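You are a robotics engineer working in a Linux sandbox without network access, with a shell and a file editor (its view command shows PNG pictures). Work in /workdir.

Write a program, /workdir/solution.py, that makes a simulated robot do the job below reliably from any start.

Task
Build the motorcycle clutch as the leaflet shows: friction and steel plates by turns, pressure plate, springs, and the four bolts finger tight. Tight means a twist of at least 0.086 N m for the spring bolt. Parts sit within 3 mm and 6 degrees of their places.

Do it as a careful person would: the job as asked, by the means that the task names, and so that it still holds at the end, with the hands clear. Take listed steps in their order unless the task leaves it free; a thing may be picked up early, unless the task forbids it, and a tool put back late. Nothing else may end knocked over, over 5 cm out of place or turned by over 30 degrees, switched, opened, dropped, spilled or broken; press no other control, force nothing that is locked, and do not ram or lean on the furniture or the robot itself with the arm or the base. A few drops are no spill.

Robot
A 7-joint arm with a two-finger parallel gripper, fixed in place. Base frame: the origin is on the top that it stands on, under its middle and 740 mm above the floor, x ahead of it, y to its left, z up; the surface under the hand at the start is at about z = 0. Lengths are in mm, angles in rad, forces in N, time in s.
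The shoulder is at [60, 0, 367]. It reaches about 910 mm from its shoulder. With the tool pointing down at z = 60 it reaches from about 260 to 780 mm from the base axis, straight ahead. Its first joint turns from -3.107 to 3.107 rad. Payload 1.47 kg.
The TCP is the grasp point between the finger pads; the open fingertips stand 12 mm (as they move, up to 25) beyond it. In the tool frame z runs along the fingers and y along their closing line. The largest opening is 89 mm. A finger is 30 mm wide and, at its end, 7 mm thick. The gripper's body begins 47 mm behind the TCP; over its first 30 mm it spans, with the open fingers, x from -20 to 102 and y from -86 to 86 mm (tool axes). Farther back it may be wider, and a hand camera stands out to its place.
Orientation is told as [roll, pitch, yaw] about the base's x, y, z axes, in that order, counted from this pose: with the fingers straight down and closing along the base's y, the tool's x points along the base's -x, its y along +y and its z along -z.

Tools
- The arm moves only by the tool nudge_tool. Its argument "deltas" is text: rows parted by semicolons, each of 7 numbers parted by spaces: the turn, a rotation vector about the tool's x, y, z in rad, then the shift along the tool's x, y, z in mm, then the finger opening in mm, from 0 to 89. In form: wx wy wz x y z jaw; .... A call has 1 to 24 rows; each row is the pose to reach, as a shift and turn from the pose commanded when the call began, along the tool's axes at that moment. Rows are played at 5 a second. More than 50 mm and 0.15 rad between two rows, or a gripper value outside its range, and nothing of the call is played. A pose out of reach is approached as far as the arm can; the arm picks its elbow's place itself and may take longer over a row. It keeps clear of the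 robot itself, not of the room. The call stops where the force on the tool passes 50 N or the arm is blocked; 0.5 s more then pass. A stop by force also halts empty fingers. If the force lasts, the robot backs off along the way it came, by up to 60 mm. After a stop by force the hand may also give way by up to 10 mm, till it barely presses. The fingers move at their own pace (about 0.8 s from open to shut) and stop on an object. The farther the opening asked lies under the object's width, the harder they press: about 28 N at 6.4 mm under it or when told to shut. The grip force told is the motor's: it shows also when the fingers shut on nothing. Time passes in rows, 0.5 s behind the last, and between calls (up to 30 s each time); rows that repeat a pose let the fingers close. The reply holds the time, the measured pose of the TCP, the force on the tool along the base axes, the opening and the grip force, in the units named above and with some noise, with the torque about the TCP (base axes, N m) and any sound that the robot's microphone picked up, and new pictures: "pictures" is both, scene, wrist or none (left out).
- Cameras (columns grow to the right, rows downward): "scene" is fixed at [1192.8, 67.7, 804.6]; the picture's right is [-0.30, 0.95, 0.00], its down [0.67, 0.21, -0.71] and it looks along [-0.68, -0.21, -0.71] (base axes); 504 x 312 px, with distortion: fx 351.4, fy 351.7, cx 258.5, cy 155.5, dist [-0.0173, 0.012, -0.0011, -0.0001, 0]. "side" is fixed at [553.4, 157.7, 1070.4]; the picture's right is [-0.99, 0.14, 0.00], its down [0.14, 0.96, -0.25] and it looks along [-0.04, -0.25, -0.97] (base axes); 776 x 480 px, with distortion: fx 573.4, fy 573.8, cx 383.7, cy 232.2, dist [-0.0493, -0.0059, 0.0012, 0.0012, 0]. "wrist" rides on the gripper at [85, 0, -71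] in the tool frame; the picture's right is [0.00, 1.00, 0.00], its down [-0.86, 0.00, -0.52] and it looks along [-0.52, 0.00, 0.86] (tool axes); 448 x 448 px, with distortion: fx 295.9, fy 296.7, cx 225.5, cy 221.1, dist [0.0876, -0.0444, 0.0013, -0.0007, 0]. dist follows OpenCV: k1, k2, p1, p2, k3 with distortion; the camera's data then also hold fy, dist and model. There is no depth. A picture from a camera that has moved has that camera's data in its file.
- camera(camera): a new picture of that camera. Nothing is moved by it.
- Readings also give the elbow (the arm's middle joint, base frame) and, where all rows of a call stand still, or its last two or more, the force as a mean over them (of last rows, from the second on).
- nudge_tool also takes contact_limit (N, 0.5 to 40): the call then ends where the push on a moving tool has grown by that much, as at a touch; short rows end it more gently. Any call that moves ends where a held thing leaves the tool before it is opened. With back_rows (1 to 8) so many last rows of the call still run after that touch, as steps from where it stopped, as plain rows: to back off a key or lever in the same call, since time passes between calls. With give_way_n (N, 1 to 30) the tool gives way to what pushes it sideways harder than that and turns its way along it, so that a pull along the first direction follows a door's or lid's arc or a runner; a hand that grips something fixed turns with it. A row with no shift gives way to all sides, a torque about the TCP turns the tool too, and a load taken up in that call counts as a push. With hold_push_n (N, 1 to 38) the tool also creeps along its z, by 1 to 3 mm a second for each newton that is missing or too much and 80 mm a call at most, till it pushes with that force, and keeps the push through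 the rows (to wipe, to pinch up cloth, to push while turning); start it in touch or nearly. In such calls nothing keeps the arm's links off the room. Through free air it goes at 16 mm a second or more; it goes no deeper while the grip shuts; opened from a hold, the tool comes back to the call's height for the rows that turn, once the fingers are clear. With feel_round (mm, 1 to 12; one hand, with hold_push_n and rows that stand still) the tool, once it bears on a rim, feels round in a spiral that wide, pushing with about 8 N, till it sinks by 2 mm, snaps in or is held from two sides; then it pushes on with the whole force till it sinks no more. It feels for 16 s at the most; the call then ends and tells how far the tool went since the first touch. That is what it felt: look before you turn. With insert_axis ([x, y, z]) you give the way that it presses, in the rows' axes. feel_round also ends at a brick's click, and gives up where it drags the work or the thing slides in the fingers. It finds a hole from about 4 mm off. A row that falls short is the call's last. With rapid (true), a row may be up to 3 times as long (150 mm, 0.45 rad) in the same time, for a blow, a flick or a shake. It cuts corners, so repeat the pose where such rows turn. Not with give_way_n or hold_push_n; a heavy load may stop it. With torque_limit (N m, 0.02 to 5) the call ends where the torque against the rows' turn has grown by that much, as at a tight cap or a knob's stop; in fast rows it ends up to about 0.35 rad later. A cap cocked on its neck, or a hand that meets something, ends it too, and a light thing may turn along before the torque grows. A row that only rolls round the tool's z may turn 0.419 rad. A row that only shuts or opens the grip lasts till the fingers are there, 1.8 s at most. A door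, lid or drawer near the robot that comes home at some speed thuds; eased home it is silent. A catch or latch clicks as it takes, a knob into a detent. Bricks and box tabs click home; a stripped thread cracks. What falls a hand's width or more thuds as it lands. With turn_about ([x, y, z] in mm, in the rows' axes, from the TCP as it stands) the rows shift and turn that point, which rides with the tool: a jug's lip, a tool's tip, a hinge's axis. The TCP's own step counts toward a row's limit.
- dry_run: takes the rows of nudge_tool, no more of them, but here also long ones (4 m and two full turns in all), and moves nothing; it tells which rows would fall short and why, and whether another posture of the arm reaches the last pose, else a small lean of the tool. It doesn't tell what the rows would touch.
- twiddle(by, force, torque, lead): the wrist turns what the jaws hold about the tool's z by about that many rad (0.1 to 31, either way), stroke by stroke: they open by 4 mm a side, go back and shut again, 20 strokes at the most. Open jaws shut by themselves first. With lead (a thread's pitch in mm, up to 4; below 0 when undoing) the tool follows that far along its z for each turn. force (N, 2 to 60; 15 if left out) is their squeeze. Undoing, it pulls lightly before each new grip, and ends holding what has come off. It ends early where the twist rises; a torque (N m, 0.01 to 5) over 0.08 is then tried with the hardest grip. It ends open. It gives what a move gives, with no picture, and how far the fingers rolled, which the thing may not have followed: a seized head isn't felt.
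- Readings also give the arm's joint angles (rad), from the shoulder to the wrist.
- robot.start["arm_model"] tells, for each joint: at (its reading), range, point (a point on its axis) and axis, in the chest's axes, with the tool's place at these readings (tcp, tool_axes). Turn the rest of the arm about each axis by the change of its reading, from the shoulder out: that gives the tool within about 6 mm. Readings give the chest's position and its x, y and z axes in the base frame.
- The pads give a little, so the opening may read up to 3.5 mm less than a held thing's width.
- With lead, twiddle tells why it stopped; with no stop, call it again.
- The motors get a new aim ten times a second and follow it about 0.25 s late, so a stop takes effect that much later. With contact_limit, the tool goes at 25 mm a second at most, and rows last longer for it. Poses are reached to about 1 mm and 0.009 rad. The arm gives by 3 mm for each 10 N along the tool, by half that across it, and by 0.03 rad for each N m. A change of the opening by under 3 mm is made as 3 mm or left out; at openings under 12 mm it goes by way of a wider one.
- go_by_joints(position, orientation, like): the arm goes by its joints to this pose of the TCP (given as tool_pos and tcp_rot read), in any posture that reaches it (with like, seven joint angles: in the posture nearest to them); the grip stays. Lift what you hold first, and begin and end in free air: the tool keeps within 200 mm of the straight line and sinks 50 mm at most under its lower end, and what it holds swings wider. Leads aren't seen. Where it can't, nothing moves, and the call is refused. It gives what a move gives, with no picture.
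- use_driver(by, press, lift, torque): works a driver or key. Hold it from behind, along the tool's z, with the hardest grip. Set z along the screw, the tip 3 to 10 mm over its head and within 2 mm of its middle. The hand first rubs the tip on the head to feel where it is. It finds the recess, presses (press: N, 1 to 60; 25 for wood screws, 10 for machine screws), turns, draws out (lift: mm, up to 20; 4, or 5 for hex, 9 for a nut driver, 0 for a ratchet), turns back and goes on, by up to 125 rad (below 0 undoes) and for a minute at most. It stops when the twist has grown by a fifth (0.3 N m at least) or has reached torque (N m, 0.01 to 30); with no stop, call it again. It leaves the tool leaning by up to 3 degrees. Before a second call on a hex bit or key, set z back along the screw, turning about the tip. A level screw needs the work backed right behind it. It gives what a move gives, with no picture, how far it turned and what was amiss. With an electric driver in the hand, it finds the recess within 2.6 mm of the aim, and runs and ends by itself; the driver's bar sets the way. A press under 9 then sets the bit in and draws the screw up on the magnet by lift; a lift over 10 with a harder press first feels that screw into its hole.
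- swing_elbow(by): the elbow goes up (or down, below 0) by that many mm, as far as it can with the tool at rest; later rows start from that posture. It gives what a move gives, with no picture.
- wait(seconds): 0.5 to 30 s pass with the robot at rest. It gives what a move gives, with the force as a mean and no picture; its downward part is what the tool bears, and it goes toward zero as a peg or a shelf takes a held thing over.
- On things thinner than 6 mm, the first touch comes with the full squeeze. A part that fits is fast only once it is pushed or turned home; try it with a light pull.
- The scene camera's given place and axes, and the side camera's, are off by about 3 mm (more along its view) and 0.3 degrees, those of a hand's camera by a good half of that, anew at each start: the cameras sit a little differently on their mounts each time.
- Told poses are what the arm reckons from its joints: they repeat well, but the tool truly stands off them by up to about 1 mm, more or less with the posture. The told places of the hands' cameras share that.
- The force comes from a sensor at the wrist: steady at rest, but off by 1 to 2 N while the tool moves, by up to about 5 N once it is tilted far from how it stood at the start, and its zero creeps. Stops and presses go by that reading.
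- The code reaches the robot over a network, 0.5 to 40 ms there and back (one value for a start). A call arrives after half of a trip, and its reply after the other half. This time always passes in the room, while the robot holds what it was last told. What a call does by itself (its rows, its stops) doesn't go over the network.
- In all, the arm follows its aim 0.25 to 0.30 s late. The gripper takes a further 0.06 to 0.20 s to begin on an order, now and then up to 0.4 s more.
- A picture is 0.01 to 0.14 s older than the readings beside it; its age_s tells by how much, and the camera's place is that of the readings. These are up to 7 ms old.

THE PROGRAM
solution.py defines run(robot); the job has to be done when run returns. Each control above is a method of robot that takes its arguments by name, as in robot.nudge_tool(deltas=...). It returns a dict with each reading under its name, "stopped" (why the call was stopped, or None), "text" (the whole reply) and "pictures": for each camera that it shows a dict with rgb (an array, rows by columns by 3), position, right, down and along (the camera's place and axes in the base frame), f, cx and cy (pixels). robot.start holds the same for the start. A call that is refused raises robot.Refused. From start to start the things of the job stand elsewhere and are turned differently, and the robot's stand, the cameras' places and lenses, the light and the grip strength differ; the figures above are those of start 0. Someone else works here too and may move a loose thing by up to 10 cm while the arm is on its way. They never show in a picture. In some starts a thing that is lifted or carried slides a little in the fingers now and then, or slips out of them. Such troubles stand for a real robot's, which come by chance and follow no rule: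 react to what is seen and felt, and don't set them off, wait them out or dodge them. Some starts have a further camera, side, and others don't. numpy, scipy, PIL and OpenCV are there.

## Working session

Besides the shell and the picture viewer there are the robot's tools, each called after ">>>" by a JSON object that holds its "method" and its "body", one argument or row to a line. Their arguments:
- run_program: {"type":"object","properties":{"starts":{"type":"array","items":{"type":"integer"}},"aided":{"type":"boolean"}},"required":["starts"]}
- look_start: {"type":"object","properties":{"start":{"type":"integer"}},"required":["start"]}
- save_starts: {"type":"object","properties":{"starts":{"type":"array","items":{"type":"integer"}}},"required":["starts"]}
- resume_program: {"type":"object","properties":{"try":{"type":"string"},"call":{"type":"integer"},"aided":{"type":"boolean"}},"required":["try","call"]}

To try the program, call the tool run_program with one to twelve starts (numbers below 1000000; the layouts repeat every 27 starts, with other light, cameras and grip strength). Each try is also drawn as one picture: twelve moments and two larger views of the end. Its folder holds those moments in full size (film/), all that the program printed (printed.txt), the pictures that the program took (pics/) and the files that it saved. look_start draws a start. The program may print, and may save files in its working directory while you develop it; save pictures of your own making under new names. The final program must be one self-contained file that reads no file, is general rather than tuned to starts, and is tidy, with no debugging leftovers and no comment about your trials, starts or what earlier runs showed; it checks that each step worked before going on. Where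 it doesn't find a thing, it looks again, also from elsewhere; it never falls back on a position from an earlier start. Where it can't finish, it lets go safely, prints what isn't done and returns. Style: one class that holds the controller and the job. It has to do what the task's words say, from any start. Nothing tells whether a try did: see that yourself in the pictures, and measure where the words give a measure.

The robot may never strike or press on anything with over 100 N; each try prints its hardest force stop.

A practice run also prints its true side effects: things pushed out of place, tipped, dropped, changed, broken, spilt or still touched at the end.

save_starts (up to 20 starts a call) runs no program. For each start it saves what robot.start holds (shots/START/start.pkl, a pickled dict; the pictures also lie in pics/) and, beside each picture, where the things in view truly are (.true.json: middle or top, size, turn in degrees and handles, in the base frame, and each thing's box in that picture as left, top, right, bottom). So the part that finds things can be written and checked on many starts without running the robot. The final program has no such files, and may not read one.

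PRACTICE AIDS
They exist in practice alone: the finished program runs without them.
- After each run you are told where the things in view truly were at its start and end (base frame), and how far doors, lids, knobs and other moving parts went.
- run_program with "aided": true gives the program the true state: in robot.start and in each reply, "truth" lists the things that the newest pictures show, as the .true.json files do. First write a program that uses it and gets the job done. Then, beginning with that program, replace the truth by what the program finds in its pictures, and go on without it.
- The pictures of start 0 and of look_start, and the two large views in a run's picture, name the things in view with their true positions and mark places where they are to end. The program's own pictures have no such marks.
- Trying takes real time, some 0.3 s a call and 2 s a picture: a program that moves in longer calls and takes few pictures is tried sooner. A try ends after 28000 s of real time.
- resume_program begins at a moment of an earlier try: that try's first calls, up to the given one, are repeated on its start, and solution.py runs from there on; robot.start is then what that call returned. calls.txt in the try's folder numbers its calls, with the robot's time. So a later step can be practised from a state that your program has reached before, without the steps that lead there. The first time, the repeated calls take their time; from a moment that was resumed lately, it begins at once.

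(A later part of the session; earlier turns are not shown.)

```bash
cd /workdir; ls; ls dev | head -100; wc -l src/*.py; cat dev/mk; ls dev/hook.py
```

```text
__pycache__
dev
pics
runs
shots
solution.py
src
start0
v
base.py
cal.pkl
cal3.npy
cam.py
ctx
dA.txt
dB.txt
drops.py
drops0.pkl
drops1.pkl
drops8.pkl
drops9.pkl
e1.py
e2.py
e3.py
e4.py
e5.py
e6.py
e7.py
e8.py
ed.py
fitb.py
hook.py
hook_resume.py
hook_stress.py
lg
lib.py
mk
mklib.py
mock.py
mockA.txt
mockB.txt
mont.py
near.py
ovg.py
p178.pkl
pk.py
plan_all.py
rep.py
resume.txt
seqs.pkl
sl
slides.pkl
slides.py
slips.py
src_028
src_038
src_040
src_041
src_042
src_043
src_044
src_045
src_046
src_052
t1.py
t10.py
t11.py
t12.py
t13.py
t14.py
t15.py
t16.py
t17.py
t18.py
t19.py
t2.py
t20.py
t21.py
t22.py
t23.py
t24.py
t25.py
t26.py
t27.py
t28.py
t29.py
t3.py
t30.py
t31.py
t32.py
t33.py
t4.py
t40.py
t41.py
t42.py
t43.py
t44.py
t45.py
t46.py
t47.py
t5.py
t50.py
t51.py
t52.py
t53.py
t54.py
t55.py
t56.py
t57.py
  302 src/a_geometry.py
  234 src/b_vision.py
  164 src/c_detect.py
   92 src/d_plan.py
  839 src/e_job.py
 1631 total
#!/bin/sh
cd /workdir; cat src/*.py dev/tail.py > solution.py; python3 -m py_compile solution.py
dev/hook.py
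```

```bash
cd /workdir; cat src/a_geometry.py src/b_vision.py
```

```text
"""Builds a motorcycle clutch: plates by turns, pressure plate, springs and bolts.

Lengths are in mm and angles in rad. A pose is a 4 x 4 matrix. A thing has a kind and a
pose; its kind gives the edges by which it is seen and the solids that the hand avoids.
"""
from functools import lru_cache, partial
from itertools import product
from types import SimpleNamespace as Record

import cv2
import numpy as np
from numpy import pi
from numpy.linalg import inv, norm
from scipy import fft
from scipy.spatial.transform import Rotation

X, Y, Z = np.eye(3)


# ---------------------------------------------------------------- geometry

def frame(shift=(0, 0, 0), turn=(0, 0, 0)):
    pose = np.eye(4)
    pose[:3, :3] = cv2.Rodrigues(np.array(turn, float))[0]
    pose[:3, 3] = shift
    return pose


def spin(turn):
    return frame(turn=turn)


def carry(pose, points):
    return np.asarray(points, float) @ pose[:3, :3].T + pose[:3, 3]


def offset(start, end):
    """Shift and turn from one pose to another, along the axes of the first."""
    step = inv(start) @ end
    return np.r_[step[:3, 3], Rotation.from_matrix(step[:3, :3]).as_rotvec()]


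def moved(pose, step):
    return pose @ frame(step[:3], step[3:])


def tilt(pose):
    """Angle between a pose's z and the vertical, whichever end is up."""
    return np.arccos(min(1.0, abs(pose[2, 2])))


def place_of(part):
    return part.pose[:3, 3]


def leaning(lean, way):
    """A pose whose z leans by an angle towards a heading."""
    return spin(Z * way) @ spin(Y * lean)


def heading(vector):
    return np.arctan2(vector[1], vector[0])


def tube(inner, outer, low, high, x=0, y=0):
    return [x, y, 0, 0, inner or -1e3, outer, low, high]


def box(x0, x1, y0, y1, low, high):
    return [(x0 + x1) / 2, (y0 + y1) / 2, abs(x1 - x0) / 2, abs(y1 - y0) / 2, -1e3, 0, low, high]


def distance(points, thing):
    """Signed distance of each point from a thing's solids."""
    local = carry(inv(thing.pose), points)[..., None, :]
    x, y, half_x, half_y, inner, outer, low, high = thing.kind.solids.T

    def join(a, b):
        return np.hypot(np.maximum(a, 0), np.maximum(b, 0)) + np.minimum(np.maximum(a, b), 0)

    radius = join(abs(local[..., 0] - x) - half_x, abs(local[..., 1] - y) - half_y)
    return join(np.maximum(radius - outer, inner - radius),
                np.maximum(local[..., 2] - high, low - local[..., 2])).min(-1)


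# An edge is a row of points, each with its direction and a flag: seen only as an outline.

def arc(radius, z, count, span=(0, 2 * pi), x=0, outline=0):
    a = span[0] + (span[1] - span[0]) * (np.arange(count) + 0.5) / count
    return np.c_[x + radius * np.cos(a), radius * np.sin(a), 0 * a + z,
                 -np.sin(a), np.cos(a), 0 * a, 0 * a + outline]


def line(start, end, count, outline=0):
    way = np.subtract(end, start)
    points = start + (np.arange(count)[:, None] + 0.5) / count * way
    return np.c_[points, np.tile([*way / norm(way), outline], (count, 1))]


def around(count, *edges, first=0):
    edges = np.vstack(edges)
    turns = [spin(Z * (first + 2 * pi * k / count)) for k in range(count)]
    return np.vstack([np.c_[carry(t, edges[:, :3]), carry(t, edges[:, 3:6]), edges[:, 6]]
                      for t in turns])


def both_sides(start, end, count):
    edge = line(start, end, count)
    return np.vstack([edge, edge * [1, -1, 1, 1, -1, 1, 1]])


def kind(name, solids, *edges, order=1, layer='colour'):
    """A kind of thing; order is the number of turns about its z in which it looks the same."""
    solids = np.array(solids, float)
    reach = solids[:, 2:4] + solids[:, 5:6]
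    low = np.c_[solids[:, :2] - reach, solids[:, 6]].min(0)
    high = np.c_[solids[:, :2] + reach, solids[:, 7]].max(0)
    return Record(name=name, solids=solids, middle=(low + high) / 2, half=(high - low) / 2,
                  edges=np.vstack(edges) if edges else None, order=order, layer=layer)


def thing(of_kind, pose):
    return Record(kind=of_kind, pose=pose, quality=0.0)


def gaps(points, things):
    """Each point's distance from the nearest of the things; exact up to 20 mm."""
    least = np.full(points.shape[:-1], 20.0)
    for other in things:
        near = (abs(carry(inv(other.pose), points) - other.kind.middle) < other.kind.half + 20).all(-1)
        if near.any():
            least[near] = np.minimum(least[near], distance(points[near], other))
    return least


# ---------------------------------------------------------------- the parts

BOARD, POST_TOP = 6, 97
BOLT_LEAN = 1.94  # a loose bolt lies on its flange and its head, with the thread pointing a little up
POSTS = [27 * np.array([np.cos(a), np.sin(a), 0]) for a in pi / 4 + pi / 2 * np.arange(4)]

BASKET = kind(
    'basket',
    [box(-70, 70, -70, 70, 0, 8), tube(0, 75, 0, 38), tube(57.5, 63.6, 0, 73.7), tube(0, 41, 0, 70)]
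    + [tube(0, 5.2, 0, POST_TOP, *post[:2]) for post in POSTS],
    around(8, arc(63.6, 73.7, 6, (0.19, 0.6)), arc(60, 73.7, 6, (0.19, 0.6)),
           both_sides([60, 10.1, 73.7], [62, 10.1, 73.7], 1)),
    around(4, arc(3, POST_TOP + 0.2, 10, x=27), first=pi / 4),
    around(6, line([9.1, -4.2, 71.3], [9.1, 4.2, 71.3], 4)), order=2)
FRICTION = kind(
    'friction plate', [tube(44.4, 56.3, -1.5, 1.5)],
    around(24, *(arc(radius, 1.5, 2, (0.05, 0.21)) for radius in (44.6, 56)),
           both_sides([49, 0.9, 1.5], [52, 0.9, 1.5], 1)),
    around(8, line([62.7, -5, 1.2], [62.7, 5, 1.2], 3),
           both_sides([57.5, 6, 1.2], [62, 6, 1.2], 3)), order=8)
STEEL = kind(
    'steel plate', [tube(42.5, 56.3, -1, 1)],
    arc(56.3, 1, 64),
    around(8, arc(42.5, 1, 6, (0.14, 0.645)), line([39.2, -2.7, 1], [39.2, 2.7, 1], 3),
           both_sides([39.7, 3.5, 1], [41.7, 3.5, 1], 2)), order=8)
PRESSURE = kind(
    'pressure plate', [tube(0, 55.95, -9.1, -2.1), tube(0, 52.95, -4, 0), tube(0, 9.8, 0, 14.1)],
    arc(53, 0, 40), arc(56, -2.1, 40), arc(56, -9.1, 40), arc(9.8, 14.1, 16), arc(5.8, 14.1, 16),
    around(4, arc(5.6, 0, 16, x=27), first=pi / 4), order=4)
SPRING = kind(
    'spring', [tube(0, 8.1, -10.5, 10.5)],
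    around(36, line([8.1, 0, -9.5], [8.1, 0, 9.5], 6, outline=1)),
    arc(7.8, 10.4, 24, outline=1), arc(7.8, -10.4, 24, outline=1), layer='blue')
BOLT = kind(
    'bolt', [tube(0, 2.8, -10.6, 0), tube(0, 9.4, 0, 2), tube(0, 6, 2, 11)],
    around(6, line([6, -3, 11], [6, 3, 11], 3), line([6, 3.5, 3], [6, 3.5, 10], 3)),
    arc(9.4, 2, 24), arc(9.4, 0, 24, outline=1), arc(2.8, -10.6, 8, outline=1),
    around(12, line([2.8, 0, -10], [2.8, 0, -1], 4, outline=1)), order=6)
STAND = kind('stand', [box(-160, 140, -125, 205, 70, 100), tube(0, 75, 100, 430, x=60),
                       tube(0, 45, 100, 900, -100, 170)])
GROUND = kind('bench and boards', [box(-900, 900, -900, 900, -40, 0), box(-100, 100, 122, 210, 0, BOARD),
                                   box(108, 417, -90, 210, 0, BOARD), box(-417, -108, -90, 210, 0, BOARD)])
RACKS = kind('rails, bar and pegs',
             [box(x - 60, x + 60, y - 3, y + 3, 0, 16) for x in (-340, -185, 185, 340) for y in (-50, 10, 110, 170)]
             + [box(-100, 100, 175, 210, 0, 14)] + [tube(0, 3.5, 0, 16, x, 144) for x in (-75, -25, 25, 75)])
WALL = kind('wall and what stands along it',
            [box(-900, 900, -900, -460, 0, 1200), box(-900, 900, -460, -290, 0, 280)])
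LEAFLET = kind('leaflet', [box(-240, 240, -220, 12 - 0.4 * z, z, z + 40) for z in range(0, 280, 40)])
RINGS, SMALL = (FRICTION, STEEL), (SPRING, BOLT)
PLATES = (FRICTION, STEEL, PRESSURE)


# ---------------------------------------------------------------- the hand

CAMERA = np.array([85, 0, -71])
GAZE = np.array([-0.519, 0, 0.855])


def fingertip(opening):
    """How far the fingertips stand beyond the TCP."""
    return np.interp(opening, [0, 12, 30, 50, 70, 89], [24.3, 25.1, 25, 22.8, 18.8, 12.2])


def finger_boxes(opening):
    tip, gap = fingertip(opening), opening / 2
    return [(-half, half, side * (gap + inner), side * (gap + outer), tip - back, tip - front)
            for half, inner, outer, back, front in
            [(15, 0, 7, 13, 0), (15, 0, 12.5, 38, 13), (15, 2, 24, 58, 38), (7, 12, 44, 90, 48)]
            for side in (1, -1)]


@lru_cache(None)
def hand_points(opening):
    """Points on the surface of the fingers, the gripper's body, its camera and the wrist."""
    body = [(-24, 32, -54, 54, -150, -45), (30, 85, -6, 6, -128, -88),
            (76, 112, -15, 15, -100, -64), (-39, 39, -39, 39, -290, -120)]
    points = []
    for limits, pitch in zip(finger_boxes(opening) + body, [4, 4, 7, 7, 11, 11, 15, 15, 15, 20, 12, 30]):
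        axes = [np.linspace(a, b, int(abs(b - a) / pitch) + 2) for a, b in np.reshape(limits, (3, 2))]
        points += [p for p in product(*axes) if any(v in (a[0], a[-1]) for v, a in zip(p, axes))]
    return np.array(points)


def outline(opening, held=None):
    """The hand's points, with those of the part that it holds."""
    points = hand_points(round(opening))
    return np.vstack([points, carry(held.pose, held.kind.edges[::3, :3])]) if held else points


def grasp_pose(point, closing, up, lean, shift, depth, opening):
    """The hand with a point between its pads: depth from their tips and shift from their middle."""
    pose = frame(point)
    pose[:3, :3] = np.c_[np.cross(up, closing), closing, -up]
    return pose @ spin(lean) @ frame([-shift, 0, depth - fingertip(opening)])


def view_pose(target, range_, yaw, lean):
    """The hand with its camera aimed at a target; at a lean of 0.55 it looks straight down."""
    pose = spin(Z * yaw) @ spin(Y * (lean + pi))
    return frame(target - carry(pose, CAMERA + GAZE * range_)) @ pose


# ---------------------------------------------------------------- the arm

def make_arm(start):
    model, chest = start['arm_model'], np.array(start['chest position'], float)
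    left, _, right = np.linalg.svd(np.transpose(model['tool_axes']))
    tool = frame(model['tcp'] + chest)
    tool[:3, :3] = left @ right
    axes = np.array(model['axis'])
    return Record(at=np.array(model['at']), points=model['point'] + chest, tool=tool,
                  axes=axes / norm(axes, axis=1, keepdims=True), limits=np.transpose(model['range']))


def arm_pose(arm, angles):
    """The hand's pose, and each joint's place and axis."""
    pose, points, axes = np.eye(4), [], []
    for point, axis, change in zip(arm.points, arm.axes, angles - arm.at):
        points.append(carry(pose, point))
        axes.append(pose[:3, :3] @ axis)
        step = spin(axis * change)
        step[:3, 3] = point - step[:3, :3] @ point
        pose = pose @ step
    return pose @ arm.tool, np.array(points), np.array(axes)


def arm_angles(arm, goal, bend=0.8):
    """Joint angles for a pose: elbow up, the wrist bent either way, and near to a plane; None if out of reach."""
    wrist = goal[:3, 3] - goal[:3, 2] * 247 - arm.points[0]
    if norm(wrist) > 725:
        return None
    rest = np.array([heading(wrist), 0.3, 0, 2, 0, bend, heading(wrist) - heading(goal[:3, 1]) - pi / 2])
    low, high = arm.limits + [[0.08], [-0.08]]
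    low[3], low[6], high[6] = 0.55, -np.inf, np.inf
    angles = rest
    for pull in (3e-3, 1e-6):
        pulls = pull * np.array([0.5, 0, 1, 0, 0.5, 0, 0])
        for _ in range(25):
            pose, points, axes = arm_pose(arm, angles)
            error = np.r_[(goal - pose)[:3, 3] / 300, cv2.Rodrigues(goal[:3, :3] @ pose[:3, :3].T)[0].ravel()]
            slopes = np.c_[np.cross(axes, pose[:3, 3] - points) / 300, axes]
            stiff = 1e-3 + 10 * ((angles <= low) | (angles >= high))
            step = np.linalg.solve(slopes @ slopes.T + np.diag(pulls + stiff),
                                   slopes @ error + pulls * (rest - angles))
            angles = np.clip(angles + step * min(1, 0.4 / abs(step).max()), low, high)
            if abs(step).max() < 3e-3:
                break
    angles[6] = (angles[6] + pi) % (2 * pi) - pi
    if norm(error) < 3e-3 and all(abs(angles[[1, 2, 4, 6]]) < [1.55, 0.6, 2, 2.95]):
        return angles
    return arm_angles(arm, goal, -bend) if bend > 0 else None


def joint_ways(start, end):
    """Ways between two postures as lists of stops: straight, arched, and with the arm drawn up high."""
    middle = (start + end) / 2
    high = [np.r_[angles[0], 0, 0, 1.8, 0, 1.1, angles[6]] for angles in (start, middle, end)]
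    arched = [Record(cost=10 * lift, stops=[middle - lift * np.eye(7)[1], end]) for lift in (0.15, 0.3, 0.5)]
    return [Record(cost=0, stops=[end]), *arched,
            Record(cost=12, stops=[high[1], end]), Record(cost=15, stops=[high[0], high[2], end])]


def arm_strain(angles):
    """A cost for postures that are twisted or near a joint's limit."""
    excess = [abs(angles[2]) - 0.2, abs(angles[4]) / 2 - 0.4, abs(angles[6]) - 2.4,
              0.9 - angles[3], 3 * (angles[3] - 2.9), 2 * (-1.35 - angles[5])]
    return 8 * np.maximum(excess, 0).sum()


# ---------------------------------------------------------------- pictures

FAINT = 4.0
MOUNT_SLACK = np.array([1.1, 1.1, 2.5, 0.0018, 0.0018, 0.0018])


def project(view, points):
    local = (np.asarray(points, float) - view.pose[:3, 3]) @ view.pose[:3, :3]
    depth = np.maximum(local[..., 2], 1)
    x, y = np.clip(local[..., 0] / depth, -1.2, 1.2), np.clip(local[..., 1] / depth, -1.2, 1.2)
    k1, k2, p1, p2, k3 = view.lens
    r2 = x * x + y * y
    gain = 1 + r2 * (k1 + r2 * (k2 + r2 * k3))
    return np.stack([x * gain + 2 * p1 * x * y + p2 * (r2 + 2 * x * x),
                     y * gain + 2 * p2 * x * y + p1 * (r2 + 2 * y * y)], -1) * view.focal + view.centre


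def sample(image, pixels):
    flat = np.float32(pixels).reshape(-1, pixels.shape[-2], 2)
    values = cv2.remap(image, flat, None, cv2.INTER_LINEAR)
    return values.reshape(pixels.shape[:-1] + image.shape[2:])


def blur(image, width):
    return cv2.GaussianBlur(image, (0, 0), width)


def disc(radius):
    return cv2.getStructuringElement(cv2.MORPH_ELLIPSE, (2 * radius + 1,) * 2)


def unit_slopes(image):
    """Each channel's slopes, scaled so that together they are near 1 on any clear edge."""
    slopes = np.array([cv2.Sobel(image, -1, *order, scale=1 / 8).reshape(*image.shape[:2], -1)
                       for order in ((1, 0), (0, 1))])
    return slopes / np.sqrt((slopes ** 2).sum((0, 3), keepdims=True) + FAINT ** 2)


def edge_field(image):
    """Each pixel's edge direction as a doubled angle."""
    dx, dy = unit_slopes(image)
    return blur(np.dstack([(dx * dx - dy * dy).sum(2), 2 * (dx * dy).sum(2)]), 1.0)


def make_view(picture, hand, opening, mount, white):
    """A picture with its camera, and with a mask of what the fingers leave in sight."""
    left, _, right = np.linalg.svd(np.c_[picture['right'], picture['down'], picture['along']])
    told = frame(picture['position'])
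    told[:3, :3] = left @ right
    rgb = blur(np.float32(picture['rgb'] / white), 0.7)
    blueness = np.sqrt(rgb[..., 2]) - np.sqrt(rgb[..., 1])
    blueness = blur(cv2.morphologyEx(np.clip(blueness, -0.7, 2.6), cv2.MORPH_CLOSE, disc(4)), 0.7)
    blue = np.clip((rgb[..., 2] / (rgb[..., 1] + 5) - 1.35) * 4, 0, 1)
    hue = np.log(rgb + 8) @ np.float32([[-4, 3.3], [8, 0], [-4, -3.3]]) - np.float32([0, 0.33])
    dark = np.clip((125 - rgb.mean(2)) / 50, 0, 1) * np.exp(-(hue ** 2).sum(2))
    wood = np.float32((rgb[..., 0] > rgb[..., 1]) & (rgb[..., 1] > 1.28 * rgb[..., 2]))
    warm = np.float32(rgb[..., 0] > 1.22 * rgb[..., 2])
    view = Record(told=told, pose=moved(told, mount), hand=hand, rgb=rgb,
                  focal=np.array([picture['f'], picture.get('fy', picture['f'])]),
                  centre=np.array([picture['cx'], picture['cy']]),
                  lens=picture.get('dist', np.zeros(5)),
                  tints={'spring': blue, 'bolt': dark, 'wood': wood, 'friction plate': warm,
                         'steel plate': 1 - warm, 'pressure plate': 1 - warm},
                  layers={'colour': np.sqrt(rgb) @ np.float32([[8, 36, 0], [8, -36, 16], [8, 0, -16]]),
                          'blue': 25 * blueness})
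    view.fields = {name: edge_field(image) for name, image in view.layers.items()}
    free = np.ones(rgb.shape[:2], np.uint8)
    for limits in finger_boxes(opening):
        corners = project(view, carry(hand, list(product(*np.reshape(limits, (3, 2))))))
        cv2.fillConvexPoly(free, cv2.convexHull(np.int32(corners.round())), 0)
    view.free = np.float32(cv2.erode(free, disc(3), borderValue=0))
    return view


def hidden(view, points, others):
    """Which points lie behind other things."""
    rays = points[:, None] + towards(view, points)[:, None] * np.arange(3, 140, 3.0)[:, None]
    return gaps(rays, others).min(1) < 0


def in_sight(view, points, others=()):
    return (sample(view.free, project(view, points)) > 0.99) & ~hidden(view, points, others)


def towards(view, points):
    way = view.pose[:3, 3] - points
    return way / norm(way, axis=-1, keepdims=True)


def visible_edges(part, view, others):
    edges = part.kind.edges
    points = carry(part.pose, edges[:, :3])
    steps = np.array([-9, -6, -4, -2.5, -1.2, 1.2, 2.5, 4, 6, 9, 12, 16])
    inside = distance(points[:, None] + towards(view, points)[:, None] * steps[:, None], part) < -0.12
    covered = (inside & ((steps > 0) | (edges[:, 6:] > 0))).any(1)
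    return edges[~covered & in_sight(view, points, others)]


def edge_pixels(view, pose, edges):
    """Where edge points fall in a picture, and the normals there, for one pose or a stack."""
    turn, shift = np.swapaxes(pose[..., :3, :3], -1, -2), pose[..., None, :3, 3]
    pixels = project(view, edges[:, :3] @ turn + shift)
    along = project(view, (edges[:, :3] + 0.2 * edges[:, 3:6]) @ turn + shift) - pixels
    return pixels, along[..., ::-1] * [1, -1] / (norm(along, axis=-1, keepdims=True) + 1e-9)


def agreement(field, pixels, normals):
    x, y = normals[..., 0], normals[..., 1]
    values = sample(field, pixels)
    return values[..., 0] * (x * x - y * y) + values[..., 1] * 2 * x * y


def nearest_edges(image, pixels, normals, reach):
    """Looks along each normal for an edge; gives its place and a weight."""
    steps = np.arange(-reach - 1, reach + 1.01, 0.5)
    across = pixels[:, None] + normals[:, None] * steps[:, None]
    along = (normals[:, ::-1] * [1, -1])[:, None]
    profile = sum(sample(image, across + k * along) for k in (-1, 0, 1)) / 3
    profile = profile.reshape(len(pixels), len(steps), -1)
    slope, steps = norm(profile[:, 2:] - profile[:, :-2], axis=2), steps[2:-2]
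    before, at, after = slope[:, :-2], slope[:, 1:-1], slope[:, 2:]
    peaks = (at >= before) * (at > after) * at
    best = np.arange(len(pixels)), np.argmax(peaks * np.exp(-(steps / reach) ** 2), axis=1)
    between = 0.25 * (before - after)[best] / np.minimum((before - 2 * at + after)[best], -1e-6)
    shift = steps[best[1]] + np.clip(between, -0.5, 0.5)
    return pixels + normals * shift[:, None], np.clip((peaks[best] - 2) / 8, 0, 1)


def sightings(part, views, others):
    """The views that show a part, each with the edges in sight; a plate seen edge on does not count."""
    found = [(view, visible_edges(part, view, others)) for view in views
             if part.kind not in PLATES or abs(towards(view, place_of(part)) @ part.pose[:3, 2]) > 0.33]
    return [(view, edges) for view, edges in found if len(edges) >= 10]


def quality(part, seen, poses):
    """How well the pictures bear out each pose: 0 for clutter, near 1 for a clear match."""
    total = sum(agreement(view.fields[part.kind.layer], *edge_pixels(view, poses, edges)).sum(-1)
                for view, edges in seen)
    return total / (sum(len(edges) for _, edges in seen) + 30)


def solve(misfit, values, scale, rounds):
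    """Robust least squares, with a unit spring that draws each value to zero."""
    unit = np.eye(len(values))
    for _ in range(rounds):
        errors = misfit(values)
        slopes = np.array([misfit(values + 1e-3 * axis) - errors for axis in unit]) * 1e3
        weighted = slopes / (1 + (errors / scale) ** 2)
        values = values - np.linalg.solve(weighted @ slopes.T + unit, weighted @ errors + values)
    return values


def match_edges(part, seen, reach):
    matches = []
    for view, edges in seen:
        pixels, normals = edge_pixels(view, part.pose, edges)
        targets, weights = nearest_edges(view.layers[part.kind.layer], pixels, normals, reach)
        matches.append((view, edges[:, :3], targets, normals * weights[:, None]))
    return matches


def edge_errors(pose, matches):
    return np.concatenate([((project(view, carry(pose, points)) - targets) * normals).sum(1)
                           for view, points, targets, normals in matches])


def refine(part, views, slack, others=()):
    """Fits a pose to the edges near it; slack is the doubt in each of its shifts and turns."""
    start, step = part.pose, np.zeros(6)
    seen = sightings(part, views, others)
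    part = thing(part.kind, start)
    for reach in (3, 2, 1.5, 1.5) if seen else ():
        matches = match_edges(part, seen, reach)
        step = solve(lambda v: edge_errors(moved(start, v * slack), matches), step, 0.6, 3)
        part.pose = moved(start, step * slack)
    part.quality = quality(part, seen, part.pose)
    return part


def search(part, views, slack, others=(), count=400):
    """The pose within about slack of the given one that the pictures bear out best."""
    seen, chance = sightings(part, views, others), np.random.default_rng(0)
    if not seen:
        return thing(part.kind, part.pose)
    steps = np.zeros((1, 6))
    for spread in (1, 0.4, 0.2, 0.1):
        noise = chance.uniform(-spread, spread, (count, 6)) * slack
        steps = np.vstack([steps, steps[np.arange(count) % len(steps)] + noise])
        poses = np.tile(np.eye(4), (len(steps), 1, 1))
        poses[:, :3, :3], poses[:, :3, 3] = Rotation.from_rotvec(steps[:, 3:]).as_matrix(), steps[:, :3]
        scores = quality(part, seen, part.pose @ poses)
        best = np.argsort(-scores)[:12]
        steps = steps[best]
    found = thing(part.kind, moved(part.pose, steps[0]))
    found.quality = scores[best[0]]
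    return found


def track(part, view, slack, others=()):
    """Follows a part that is most likely where it was, but may have moved by up to slack."""
    close = np.array([0.7, 0.7, 0.7, 0.012, 0.012, 0.02])
    still, shifted = (refine(guess, [view], close, others)
                      for guess in (part, search(part, [view], slack, others)))
    found = shifted if shifted.quality > still.quality + 0.06 else still
    if part.kind in SMALL:
        found.pose = at_range_of(part.pose, found.pose, towards(view, place_of(part)))
    return found


def at_range_of(known, seen, sight):
    """A pose as seen, moved to a known one's range: one view tells little about that."""
    return frame(sight * (sight @ (known - seen)[:3, 3])) @ seen


def as_slid(known, seen, sight):
    """A pose as seen, at the range that a slide straight down gives it, where it looks like one."""
    down = sight * sight[2] - Z
    drop = (seen - known)[:3, 3] @ down / (down @ down + 0.03)
    return at_range_of(frame(-Z * drop * (1.1 < drop < 4)) @ known, seen, sight)


def is_borne_out(part, views, others):
    """Whether every view that shows a part's place has the part's edges and its colour there."""
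    face = arc(50, 0, 48) if part.kind in PLATES else 0.8 * part.kind.edges
    points, verdicts = carry(part.pose, face[:, :3]), []
    for view, edges in sightings(part, views, others):
        seen = in_sight(view, points, others)
        if seen.mean() > 0.15:
            share = sample(view.tints[part.kind.name], project(view, points))[seen].mean()
            verdicts.append(share > 0.3 and quality(part, [(view, edges)], part.pose) > 0.14)
    return any(verdicts) and all(verdicts)
```

```bash
cd /workdir; cat src/c_detect.py src/d_plan.py
```

```text
# ---------------------------------------------------------------- finding things

ATTITUDES = [leaning(lean, 2 * pi * k / count) for lean, count in
             ((0, 1), (0.2, 6), (0.4, 12), (0.57, 16), (0.72, 20), (0.87, 22), (1.02, 24)) for k in range(count)]
LYING = np.array([2, 2, 2, 0.03, 0.03, 0.03])


def from_above(view, z, pitch, spread=1.0):
    """A grid of points on the plane at height z, and the pixel that shows each."""
    eye, gaze = view.pose[:3, 3], view.pose[:3, 2]
    depth = min((z - eye[2]) / min(gaze[2], -0.3), 700)
    count = fft.next_fast_len(int(2 * depth * spread / pitch))
    steps = pitch * (np.arange(count) - count / 2)
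    x, y = np.meshgrid(*((eye + gaze * depth)[:2, None] + steps))
    grid = np.dstack([x, y, 0 * x + z])
    return grid, project(view, grid)


def peaks(view, score, grid, least, radius, others):
    """The cells with the best few tops of a score that no other thing hides."""
    cells = np.argwhere((score > least) & (score >= cv2.dilate(score, np.ones((2 * radius + 1,) * 2))))
    cells = cells[np.argsort(-score[tuple(cells.T)])]
    return [tuple(cell) for cell in cells[~hidden(view, grid[tuple(cells.T)], others)][:8]]


def round_spots(view, z, shapes, others=(), askew=False):
    """Poses of what looks round at about that height; a shape is a circle's radius or a band's two."""
    attitudes, pitch, spread, least = (ATTITUDES, 2, 0.5, 0.33) if askew else (ATTITUDES[:1], 1.5, 1, 0.45)
    attitudes = [pose for pose in attitudes if pose[:3, 2] @ view.pose[:3, 2] < -0.35]
    grid, pixels = from_above(view, z, pitch, spread)
    dx, dy = unit_slopes(blur(sample(view.layers['colour'], pixels), 1)) * sample(view.free, pixels)[..., None]
    spectrum = fft.fft2(dx + 1j * dy, axes=(0, 1))
    steps, sight = fft.fftfreq(len(grid)) * len(grid) * pitch, grid.mean((0, 1)) - view.pose[:3, 3]
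    rays = sight + np.dstack(np.meshgrid(steps, steps, 0))
    scores = np.zeros((len(attitudes), *grid.shape[:2]), np.float32)
    for score, attitude in zip(scores, attitudes):
        axis = attitude[:3, 2]
        span = norm(rays * (sight @ axis / np.minimum(rays @ axis, -1))[..., None] - sight, axis=2)
        outward = np.exp(1j * np.arctan2(*np.gradient(span)))
        for radii in shapes:
            weight = sum((-1) ** k * np.exp(-((span - radius) / 2) ** 2) for k, radius in enumerate(radii))
            kernel = fft.fft2(np.complex64(weight * outward / abs(weight).sum())).conj()
            score += norm(fft.ifft2(spectrum * kernel[..., None], axes=(0, 1)).real, axis=2)
    poses = []
    for cell in peaks(view, scores.max(0), grid, least, 5 if askew else 14, others):
        aside = np.cross(towards(view, grid[cell]), sight / norm(sight))
        poses.append(frame(grid[cell], aside * askew) @ attitudes[scores[:, cell[0], cell[1]].argmax()])
    return poses


def best_of(parts):
    return max(parts, key=lambda part: part.quality, default=None)


def find_basket(view):
    """The likeliest basket in a picture, taken to stand on the bench."""
    found = []
    for pose in round_spots(view, 72, [[10], [64]]):
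        start = search(thing(BASKET, frame(-72 * Z) @ pose), [view], [3, 3, 0, 0, 0, pi / 8])
        found += [refine(thing(BASKET, start.pose @ spin(Z * k * pi / 4)), [view], [2, 2, 0, 0, 0, 0.05])
                  for k in range(4)]
    return best_of(found)


def find_front(view, basket):
    """The basket's pose, turned so that y points to the bench's front: the boards lie that way."""
    grid = np.array(list(product(range(-400, 401, 10), range(-200, 201, 10), [BOARD])), float)
    expected = (abs(grid[:, 0]) > 115) * (grid[:, 1] > -90) - 2.0 * (grid[:, 1] < -120)
    wood = (view.tints['wood'] - 0.3) * view.free
    return max((basket.pose @ spin(Z * k * pi / 2) for k in range(4)),
               key=lambda pose: sample(wood, project(view, carry(pose, grid))) @ expected)


def find_leaflet(view, bench):
    """The pose of the leaflet's foot: the straight edge behind which all of its paper lies."""
    grid = np.dstack(np.meshgrid(np.arange(-340, 341, 2.0), np.arange(-320, -95, 2.0), 0))
    red, green, blue = np.moveaxis(view.rgb * view.free[..., None], 2, 0)
    white = np.uint8((red > 0.88 * green) & (blue > 0.8 * red) & (blue > 90))
    white = cv2.morphologyEx(sample(white, project(view, carry(bench.pose, grid))), cv2.MORPH_OPEN, disc(2))
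    patches = cv2.connectedComponents(white)[1]
    paper, feet = grid[(white > 0) & (np.bincount(patches.ravel())[patches] > 1000)], []
    for turn in (spin(Z * angle) for angle in np.linspace(-0.5, 0.5, 51) if len(paper)):
        along, out, _ = carry(inv(turn), paper).T
        foot = along[out > out.max() - 8]
        feet.append((len(foot), np.ptp(foot), turn @ frame([(foot.min() + foot.max()) / 2, out.max(), 0])))
    _, length, pose = max(feet, key=lambda foot: foot[0], default=(0, 0, None))
    return bench.pose @ pose if 380 < length < 460 else None


def calibrate(basket, views):
    """Fits the basket and the wrist camera's true mount to views from all round."""
    loose, slack = np.array([6, 6, 10, 0, 0, 0.02]), np.array([6, 6, 0.1, 0, 0, 0.02])
    fits = [refine(search(basket, [view], loose, count=800), [view], loose) for view in views]

    def adopt(values):
        for view in views:
            view.pose = moved(view.told, values[6:] * MOUNT_SLACK)
        return moved(basket.pose, values[:6] * slack)

    values = np.zeros(12)
    for reach, scale in ((2, 4), (2, 0.7), (2, 0.7), (1.5, 0.5), (1.5, 0.5)):
        matches = [match for fit, view in zip(fits, views)
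                   for match in match_edges(fit, sightings(fit, [view], ()), reach)]
        values = solve(lambda v: edge_errors(adopt(v), matches), values, scale, 5)
        fits = [thing(BASKET, adopt(values))] * len(views)
    return refine(fits[0], views, slack), values[6:] * MOUNT_SLACK


def find_plates(views, kinds, z, others):
    """Plates that lie flat at about that height, each as the kind that fits it best."""
    found = []
    for pose in (pose for view in views for pose in round_spots(view, z, [[44], [56]], others)):
        if all(norm(pose[:3, 3] - place_of(part)) > 25 for part in found):
            guesses = [search(thing(of_kind, pose), views, [3, 3, 3, 0.04, 0.04, pi / of_kind.order], others)
                       for of_kind in kinds]
            found.append(best_of(refine(guess, views, LYING, others) for guess in guesses))
    return found


def find_askew(views, of_kind, z, others):
    """Plates of a kind that may lean on something, with their middles at about that height."""
    slack, found = np.array([5, 5, 5, 0.15, 0.15, pi / of_kind.order]), []
    for view in views:
        for pose in round_spots(view, z, [[44, 56] if of_kind in RINGS else [55]], askew=True)[:5]:
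            sight = towards(view, pose[:3, 3])
            part = best_of(search(thing(of_kind, frame(sight * step) @ pose), views, slack, others, 200)
                           for step in range(-24, 25, 8))
            part = search(part, views, slack * [0.6, 0.6, 0.6, 0.5, 0.5, 1], others)
            found.append(refine(part, views, LYING, others))
    return found


def tinted_spots(view, of_kind, z, others):
    """Middles of small blots in a spring's or a bolt's colour."""
    grid, pixels = from_above(view, z, 1.0)
    tint = sample(view.tints[of_kind.name] * view.free, pixels)
    return [grid[cell] for cell in peaks(view, blur(tint, 5) - blur(tint, 12), grid, 0.17, 8, others)]


def fit_small(of_kind, spot, views, others):
    """The spring or bolt near a spot: standing, leaning or lying."""
    if of_kind is SPRING:
        attitudes = [(0, 0), *product([0.6], np.arange(4) / 2), *product([pi / 2], np.arange(6) / 6)]
    else:
        attitudes = [(0, 0), (pi, 0), *product([0.5], np.arange(6) / 3), *product([BOLT_LEAN], np.arange(12) / 6)]
    slack = np.array([6, 6, 6, 0.3, 0.3, pi / 6 * (of_kind is BOLT)])
    guesses = [search(thing(of_kind, frame(spot - 2 * Z) @ leaning(lean, pi * way)), views, slack, others, 250)
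               for lean, way in attitudes]
    guesses.sort(key=lambda guess: -guess.quality)
    return best_of(refine(search(guess, views, slack / 2, others), views, slack / 2, others)
                   for guess in guesses[:4])


def find_small(views, kinds, spot, reach, others):
    """Springs or bolts within reach of a spot and at about its height."""
    found = []
    for of_kind, view in product(kinds, views):
        for blot in tinted_spots(view, of_kind, spot[2], others):
            clear = [part for part in found if part.quality > 0.35]
            if norm(blot - spot) < reach and gaps(blot[None], clear)[0] > 3:
                found.append(fit_small(of_kind, blot, views, others))
    return found


# ---------------------------------------------------------------- ways to hold a part

# The middle radius and the width of a ring's rim between the pads: at a tab or tooth, beside it, and between two.
PINCHES = {'friction plate': [(52.2, 21), (52.1, 21), (49, 14.5)],
           'steel plate': [(47.7, 17), (47.1, 18), (46.7, 19)]}


def both_ways(*values):
    return [0, *values, *np.negative(values)]


def grasp(part, cost, point, closing, up, lean, shift, depths, width):
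    """One way to take a part; depths are the least and the best depth of the point in the pads."""
    return Record(cost=cost, least=depths[0], depth=depths[1], width=width, opening=width + 6,
                  pose=grasp_pose(carry(part.pose, point), closing, up, lean, shift, depths[1], width))


def ring_grasps(ring):
    """Pinches of the rim across a tab or a tooth; a ring that leans may also be pinched beside or between them."""
    up = ring.pose[:3, 2] * np.sign(ring.pose[2, 2])
    ways = list(product([0], np.arange(-7, 8) / 20, both_ways(0.06, 0.12)))
    if tilt(ring.pose) > 0.15:
        ways += product([0], both_ways(0.15, 0.3, 0.45), both_ways(0.3, 0.45, 0.6, 0.75, 0.9))
        ways += product((-1, 1, 2), both_ways(0.15, 0.3, 0.45), both_ways(0.15, 0.3))
    for k, side, (aside, roll, pitch) in product(range(8), (1, -1), ways):
        radius, width = PINCHES[ring.kind.name][abs(aside)]
        way = carry(spin(Z * (4 * k + aside) * pi / 16), X)
        rise = width / 2 * abs(roll) + 10 * abs(pitch)
        yield grasp(ring, 30 * abs(roll) + 40 * abs(pitch) + 10 * bool(aside), radius * way,
                    side * ring.pose[:3, :3] @ way, up, [roll, pitch, 0], 0, (rise + 0.5, rise + 4), width)


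def boss_grasps(plate):
    """Grips of the pressure plate's boss."""
    for k, pitch in product(range(16), both_ways(0.15, 0.3, 0.45, 0.6, 0.7, 0.85, 1.0)):
        shift = -12 * pitch
        height = 1.5 + (15 - abs(shift)) * np.sin(abs(pitch))
        yield grasp(plate, 10 * abs(pitch), height * Z, plate.pose[:3, :3] @ carry(spin(Z * k * pi / 8), Y),
                    plate.pose[:3, 2], Y * pitch, shift, (-1, 0), 22)


def standing_grasps(part):
    """Grips of a spring's upper coils or a bolt's head."""
    axis = part.pose[:3, 2] * np.sign(part.pose[2, 2])
    top = 11 * Z * np.sign(part.pose[2, 2])
    pitches = both_ways(0.15, 0.3, 0.45) if part.kind is SPRING else both_ways(0.2)
    for k, pitch, shift in product(range(24), pitches, both_ways(6, 11)):
        closing = part.pose[:3, :3] @ carry(spin(Z * k * pi / 12), X)
        cost = 15 * abs(pitch) + abs(shift) / 2
        if part.kind is SPRING:
            yield grasp(part, cost, top, closing, axis, Y * pitch, shift, (5, 10), 17)
        elif k % 2 == 0:
            yield grasp(part, cost + k % 4, top, closing, axis, Y * pitch, shift, (4, 7 - 6 * abs(pitch)), 14)


def lying_grasps(part):
    """Grips across a lying spring's coils, or across the flange of a bolt that lies or is upside down."""
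    across = np.cross(part.pose[:3, 2], Z)
    closings = [across, -across] if norm(across) > 0.3 else [carry(spin(Z * k * pi / 4), X) for k in range(8)]
    point, width = (0 * Z, 17) if part.kind is SPRING else (Z, 19)
    for closing, roll, pitch, shift in product(closings, both_ways(0.2), np.arange(-13, 14) / 10, both_ways(5, 9)):
        yield grasp(part, 2 * abs(pitch) + abs(shift) / 9 + 30 * abs(roll), point,
                    closing / norm(closing), Z, [roll, pitch, 0], shift, (1.5, 6), width)


def end_grasps(spring):
    """Grips of a lying spring by its ends, good only for moving it."""
    for side, pitch, shift in product((1, -1), both_ways(0.2, 0.4), both_ways(4, 8)):
        yield grasp(spring, 8 + 10 * abs(pitch) + abs(shift) / 4, 0 * Z, side * spring.pose[:3, 2], Z,
                    Y * pitch, shift, (1.5, 6), 22)


def grasps(part):
    if part.kind in PLATES:
        return list(ring_grasps(part) if part.kind in RINGS else boss_grasps(part))
    if (abs(part.pose[2, 2]) if part.kind is SPRING else part.pose[2, 2]) > 0.75:
        return list(standing_grasps(part))
    return [*lying_grasps(part), *(end_grasps(part) if part.kind is SPRING else ())]


def cheapest(options, surcharge):
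    """The option with the least cost and surcharge; dear ones are not even looked at."""
    best, least = None, np.inf
    for option in sorted(options, key=lambda option: option.cost):
        if option.cost + 1 > least:
            break
        total = option.cost + surcharge(option, least - option.cost)
        if total < least:
            best, least, option.total = option, total, total
    return best
```

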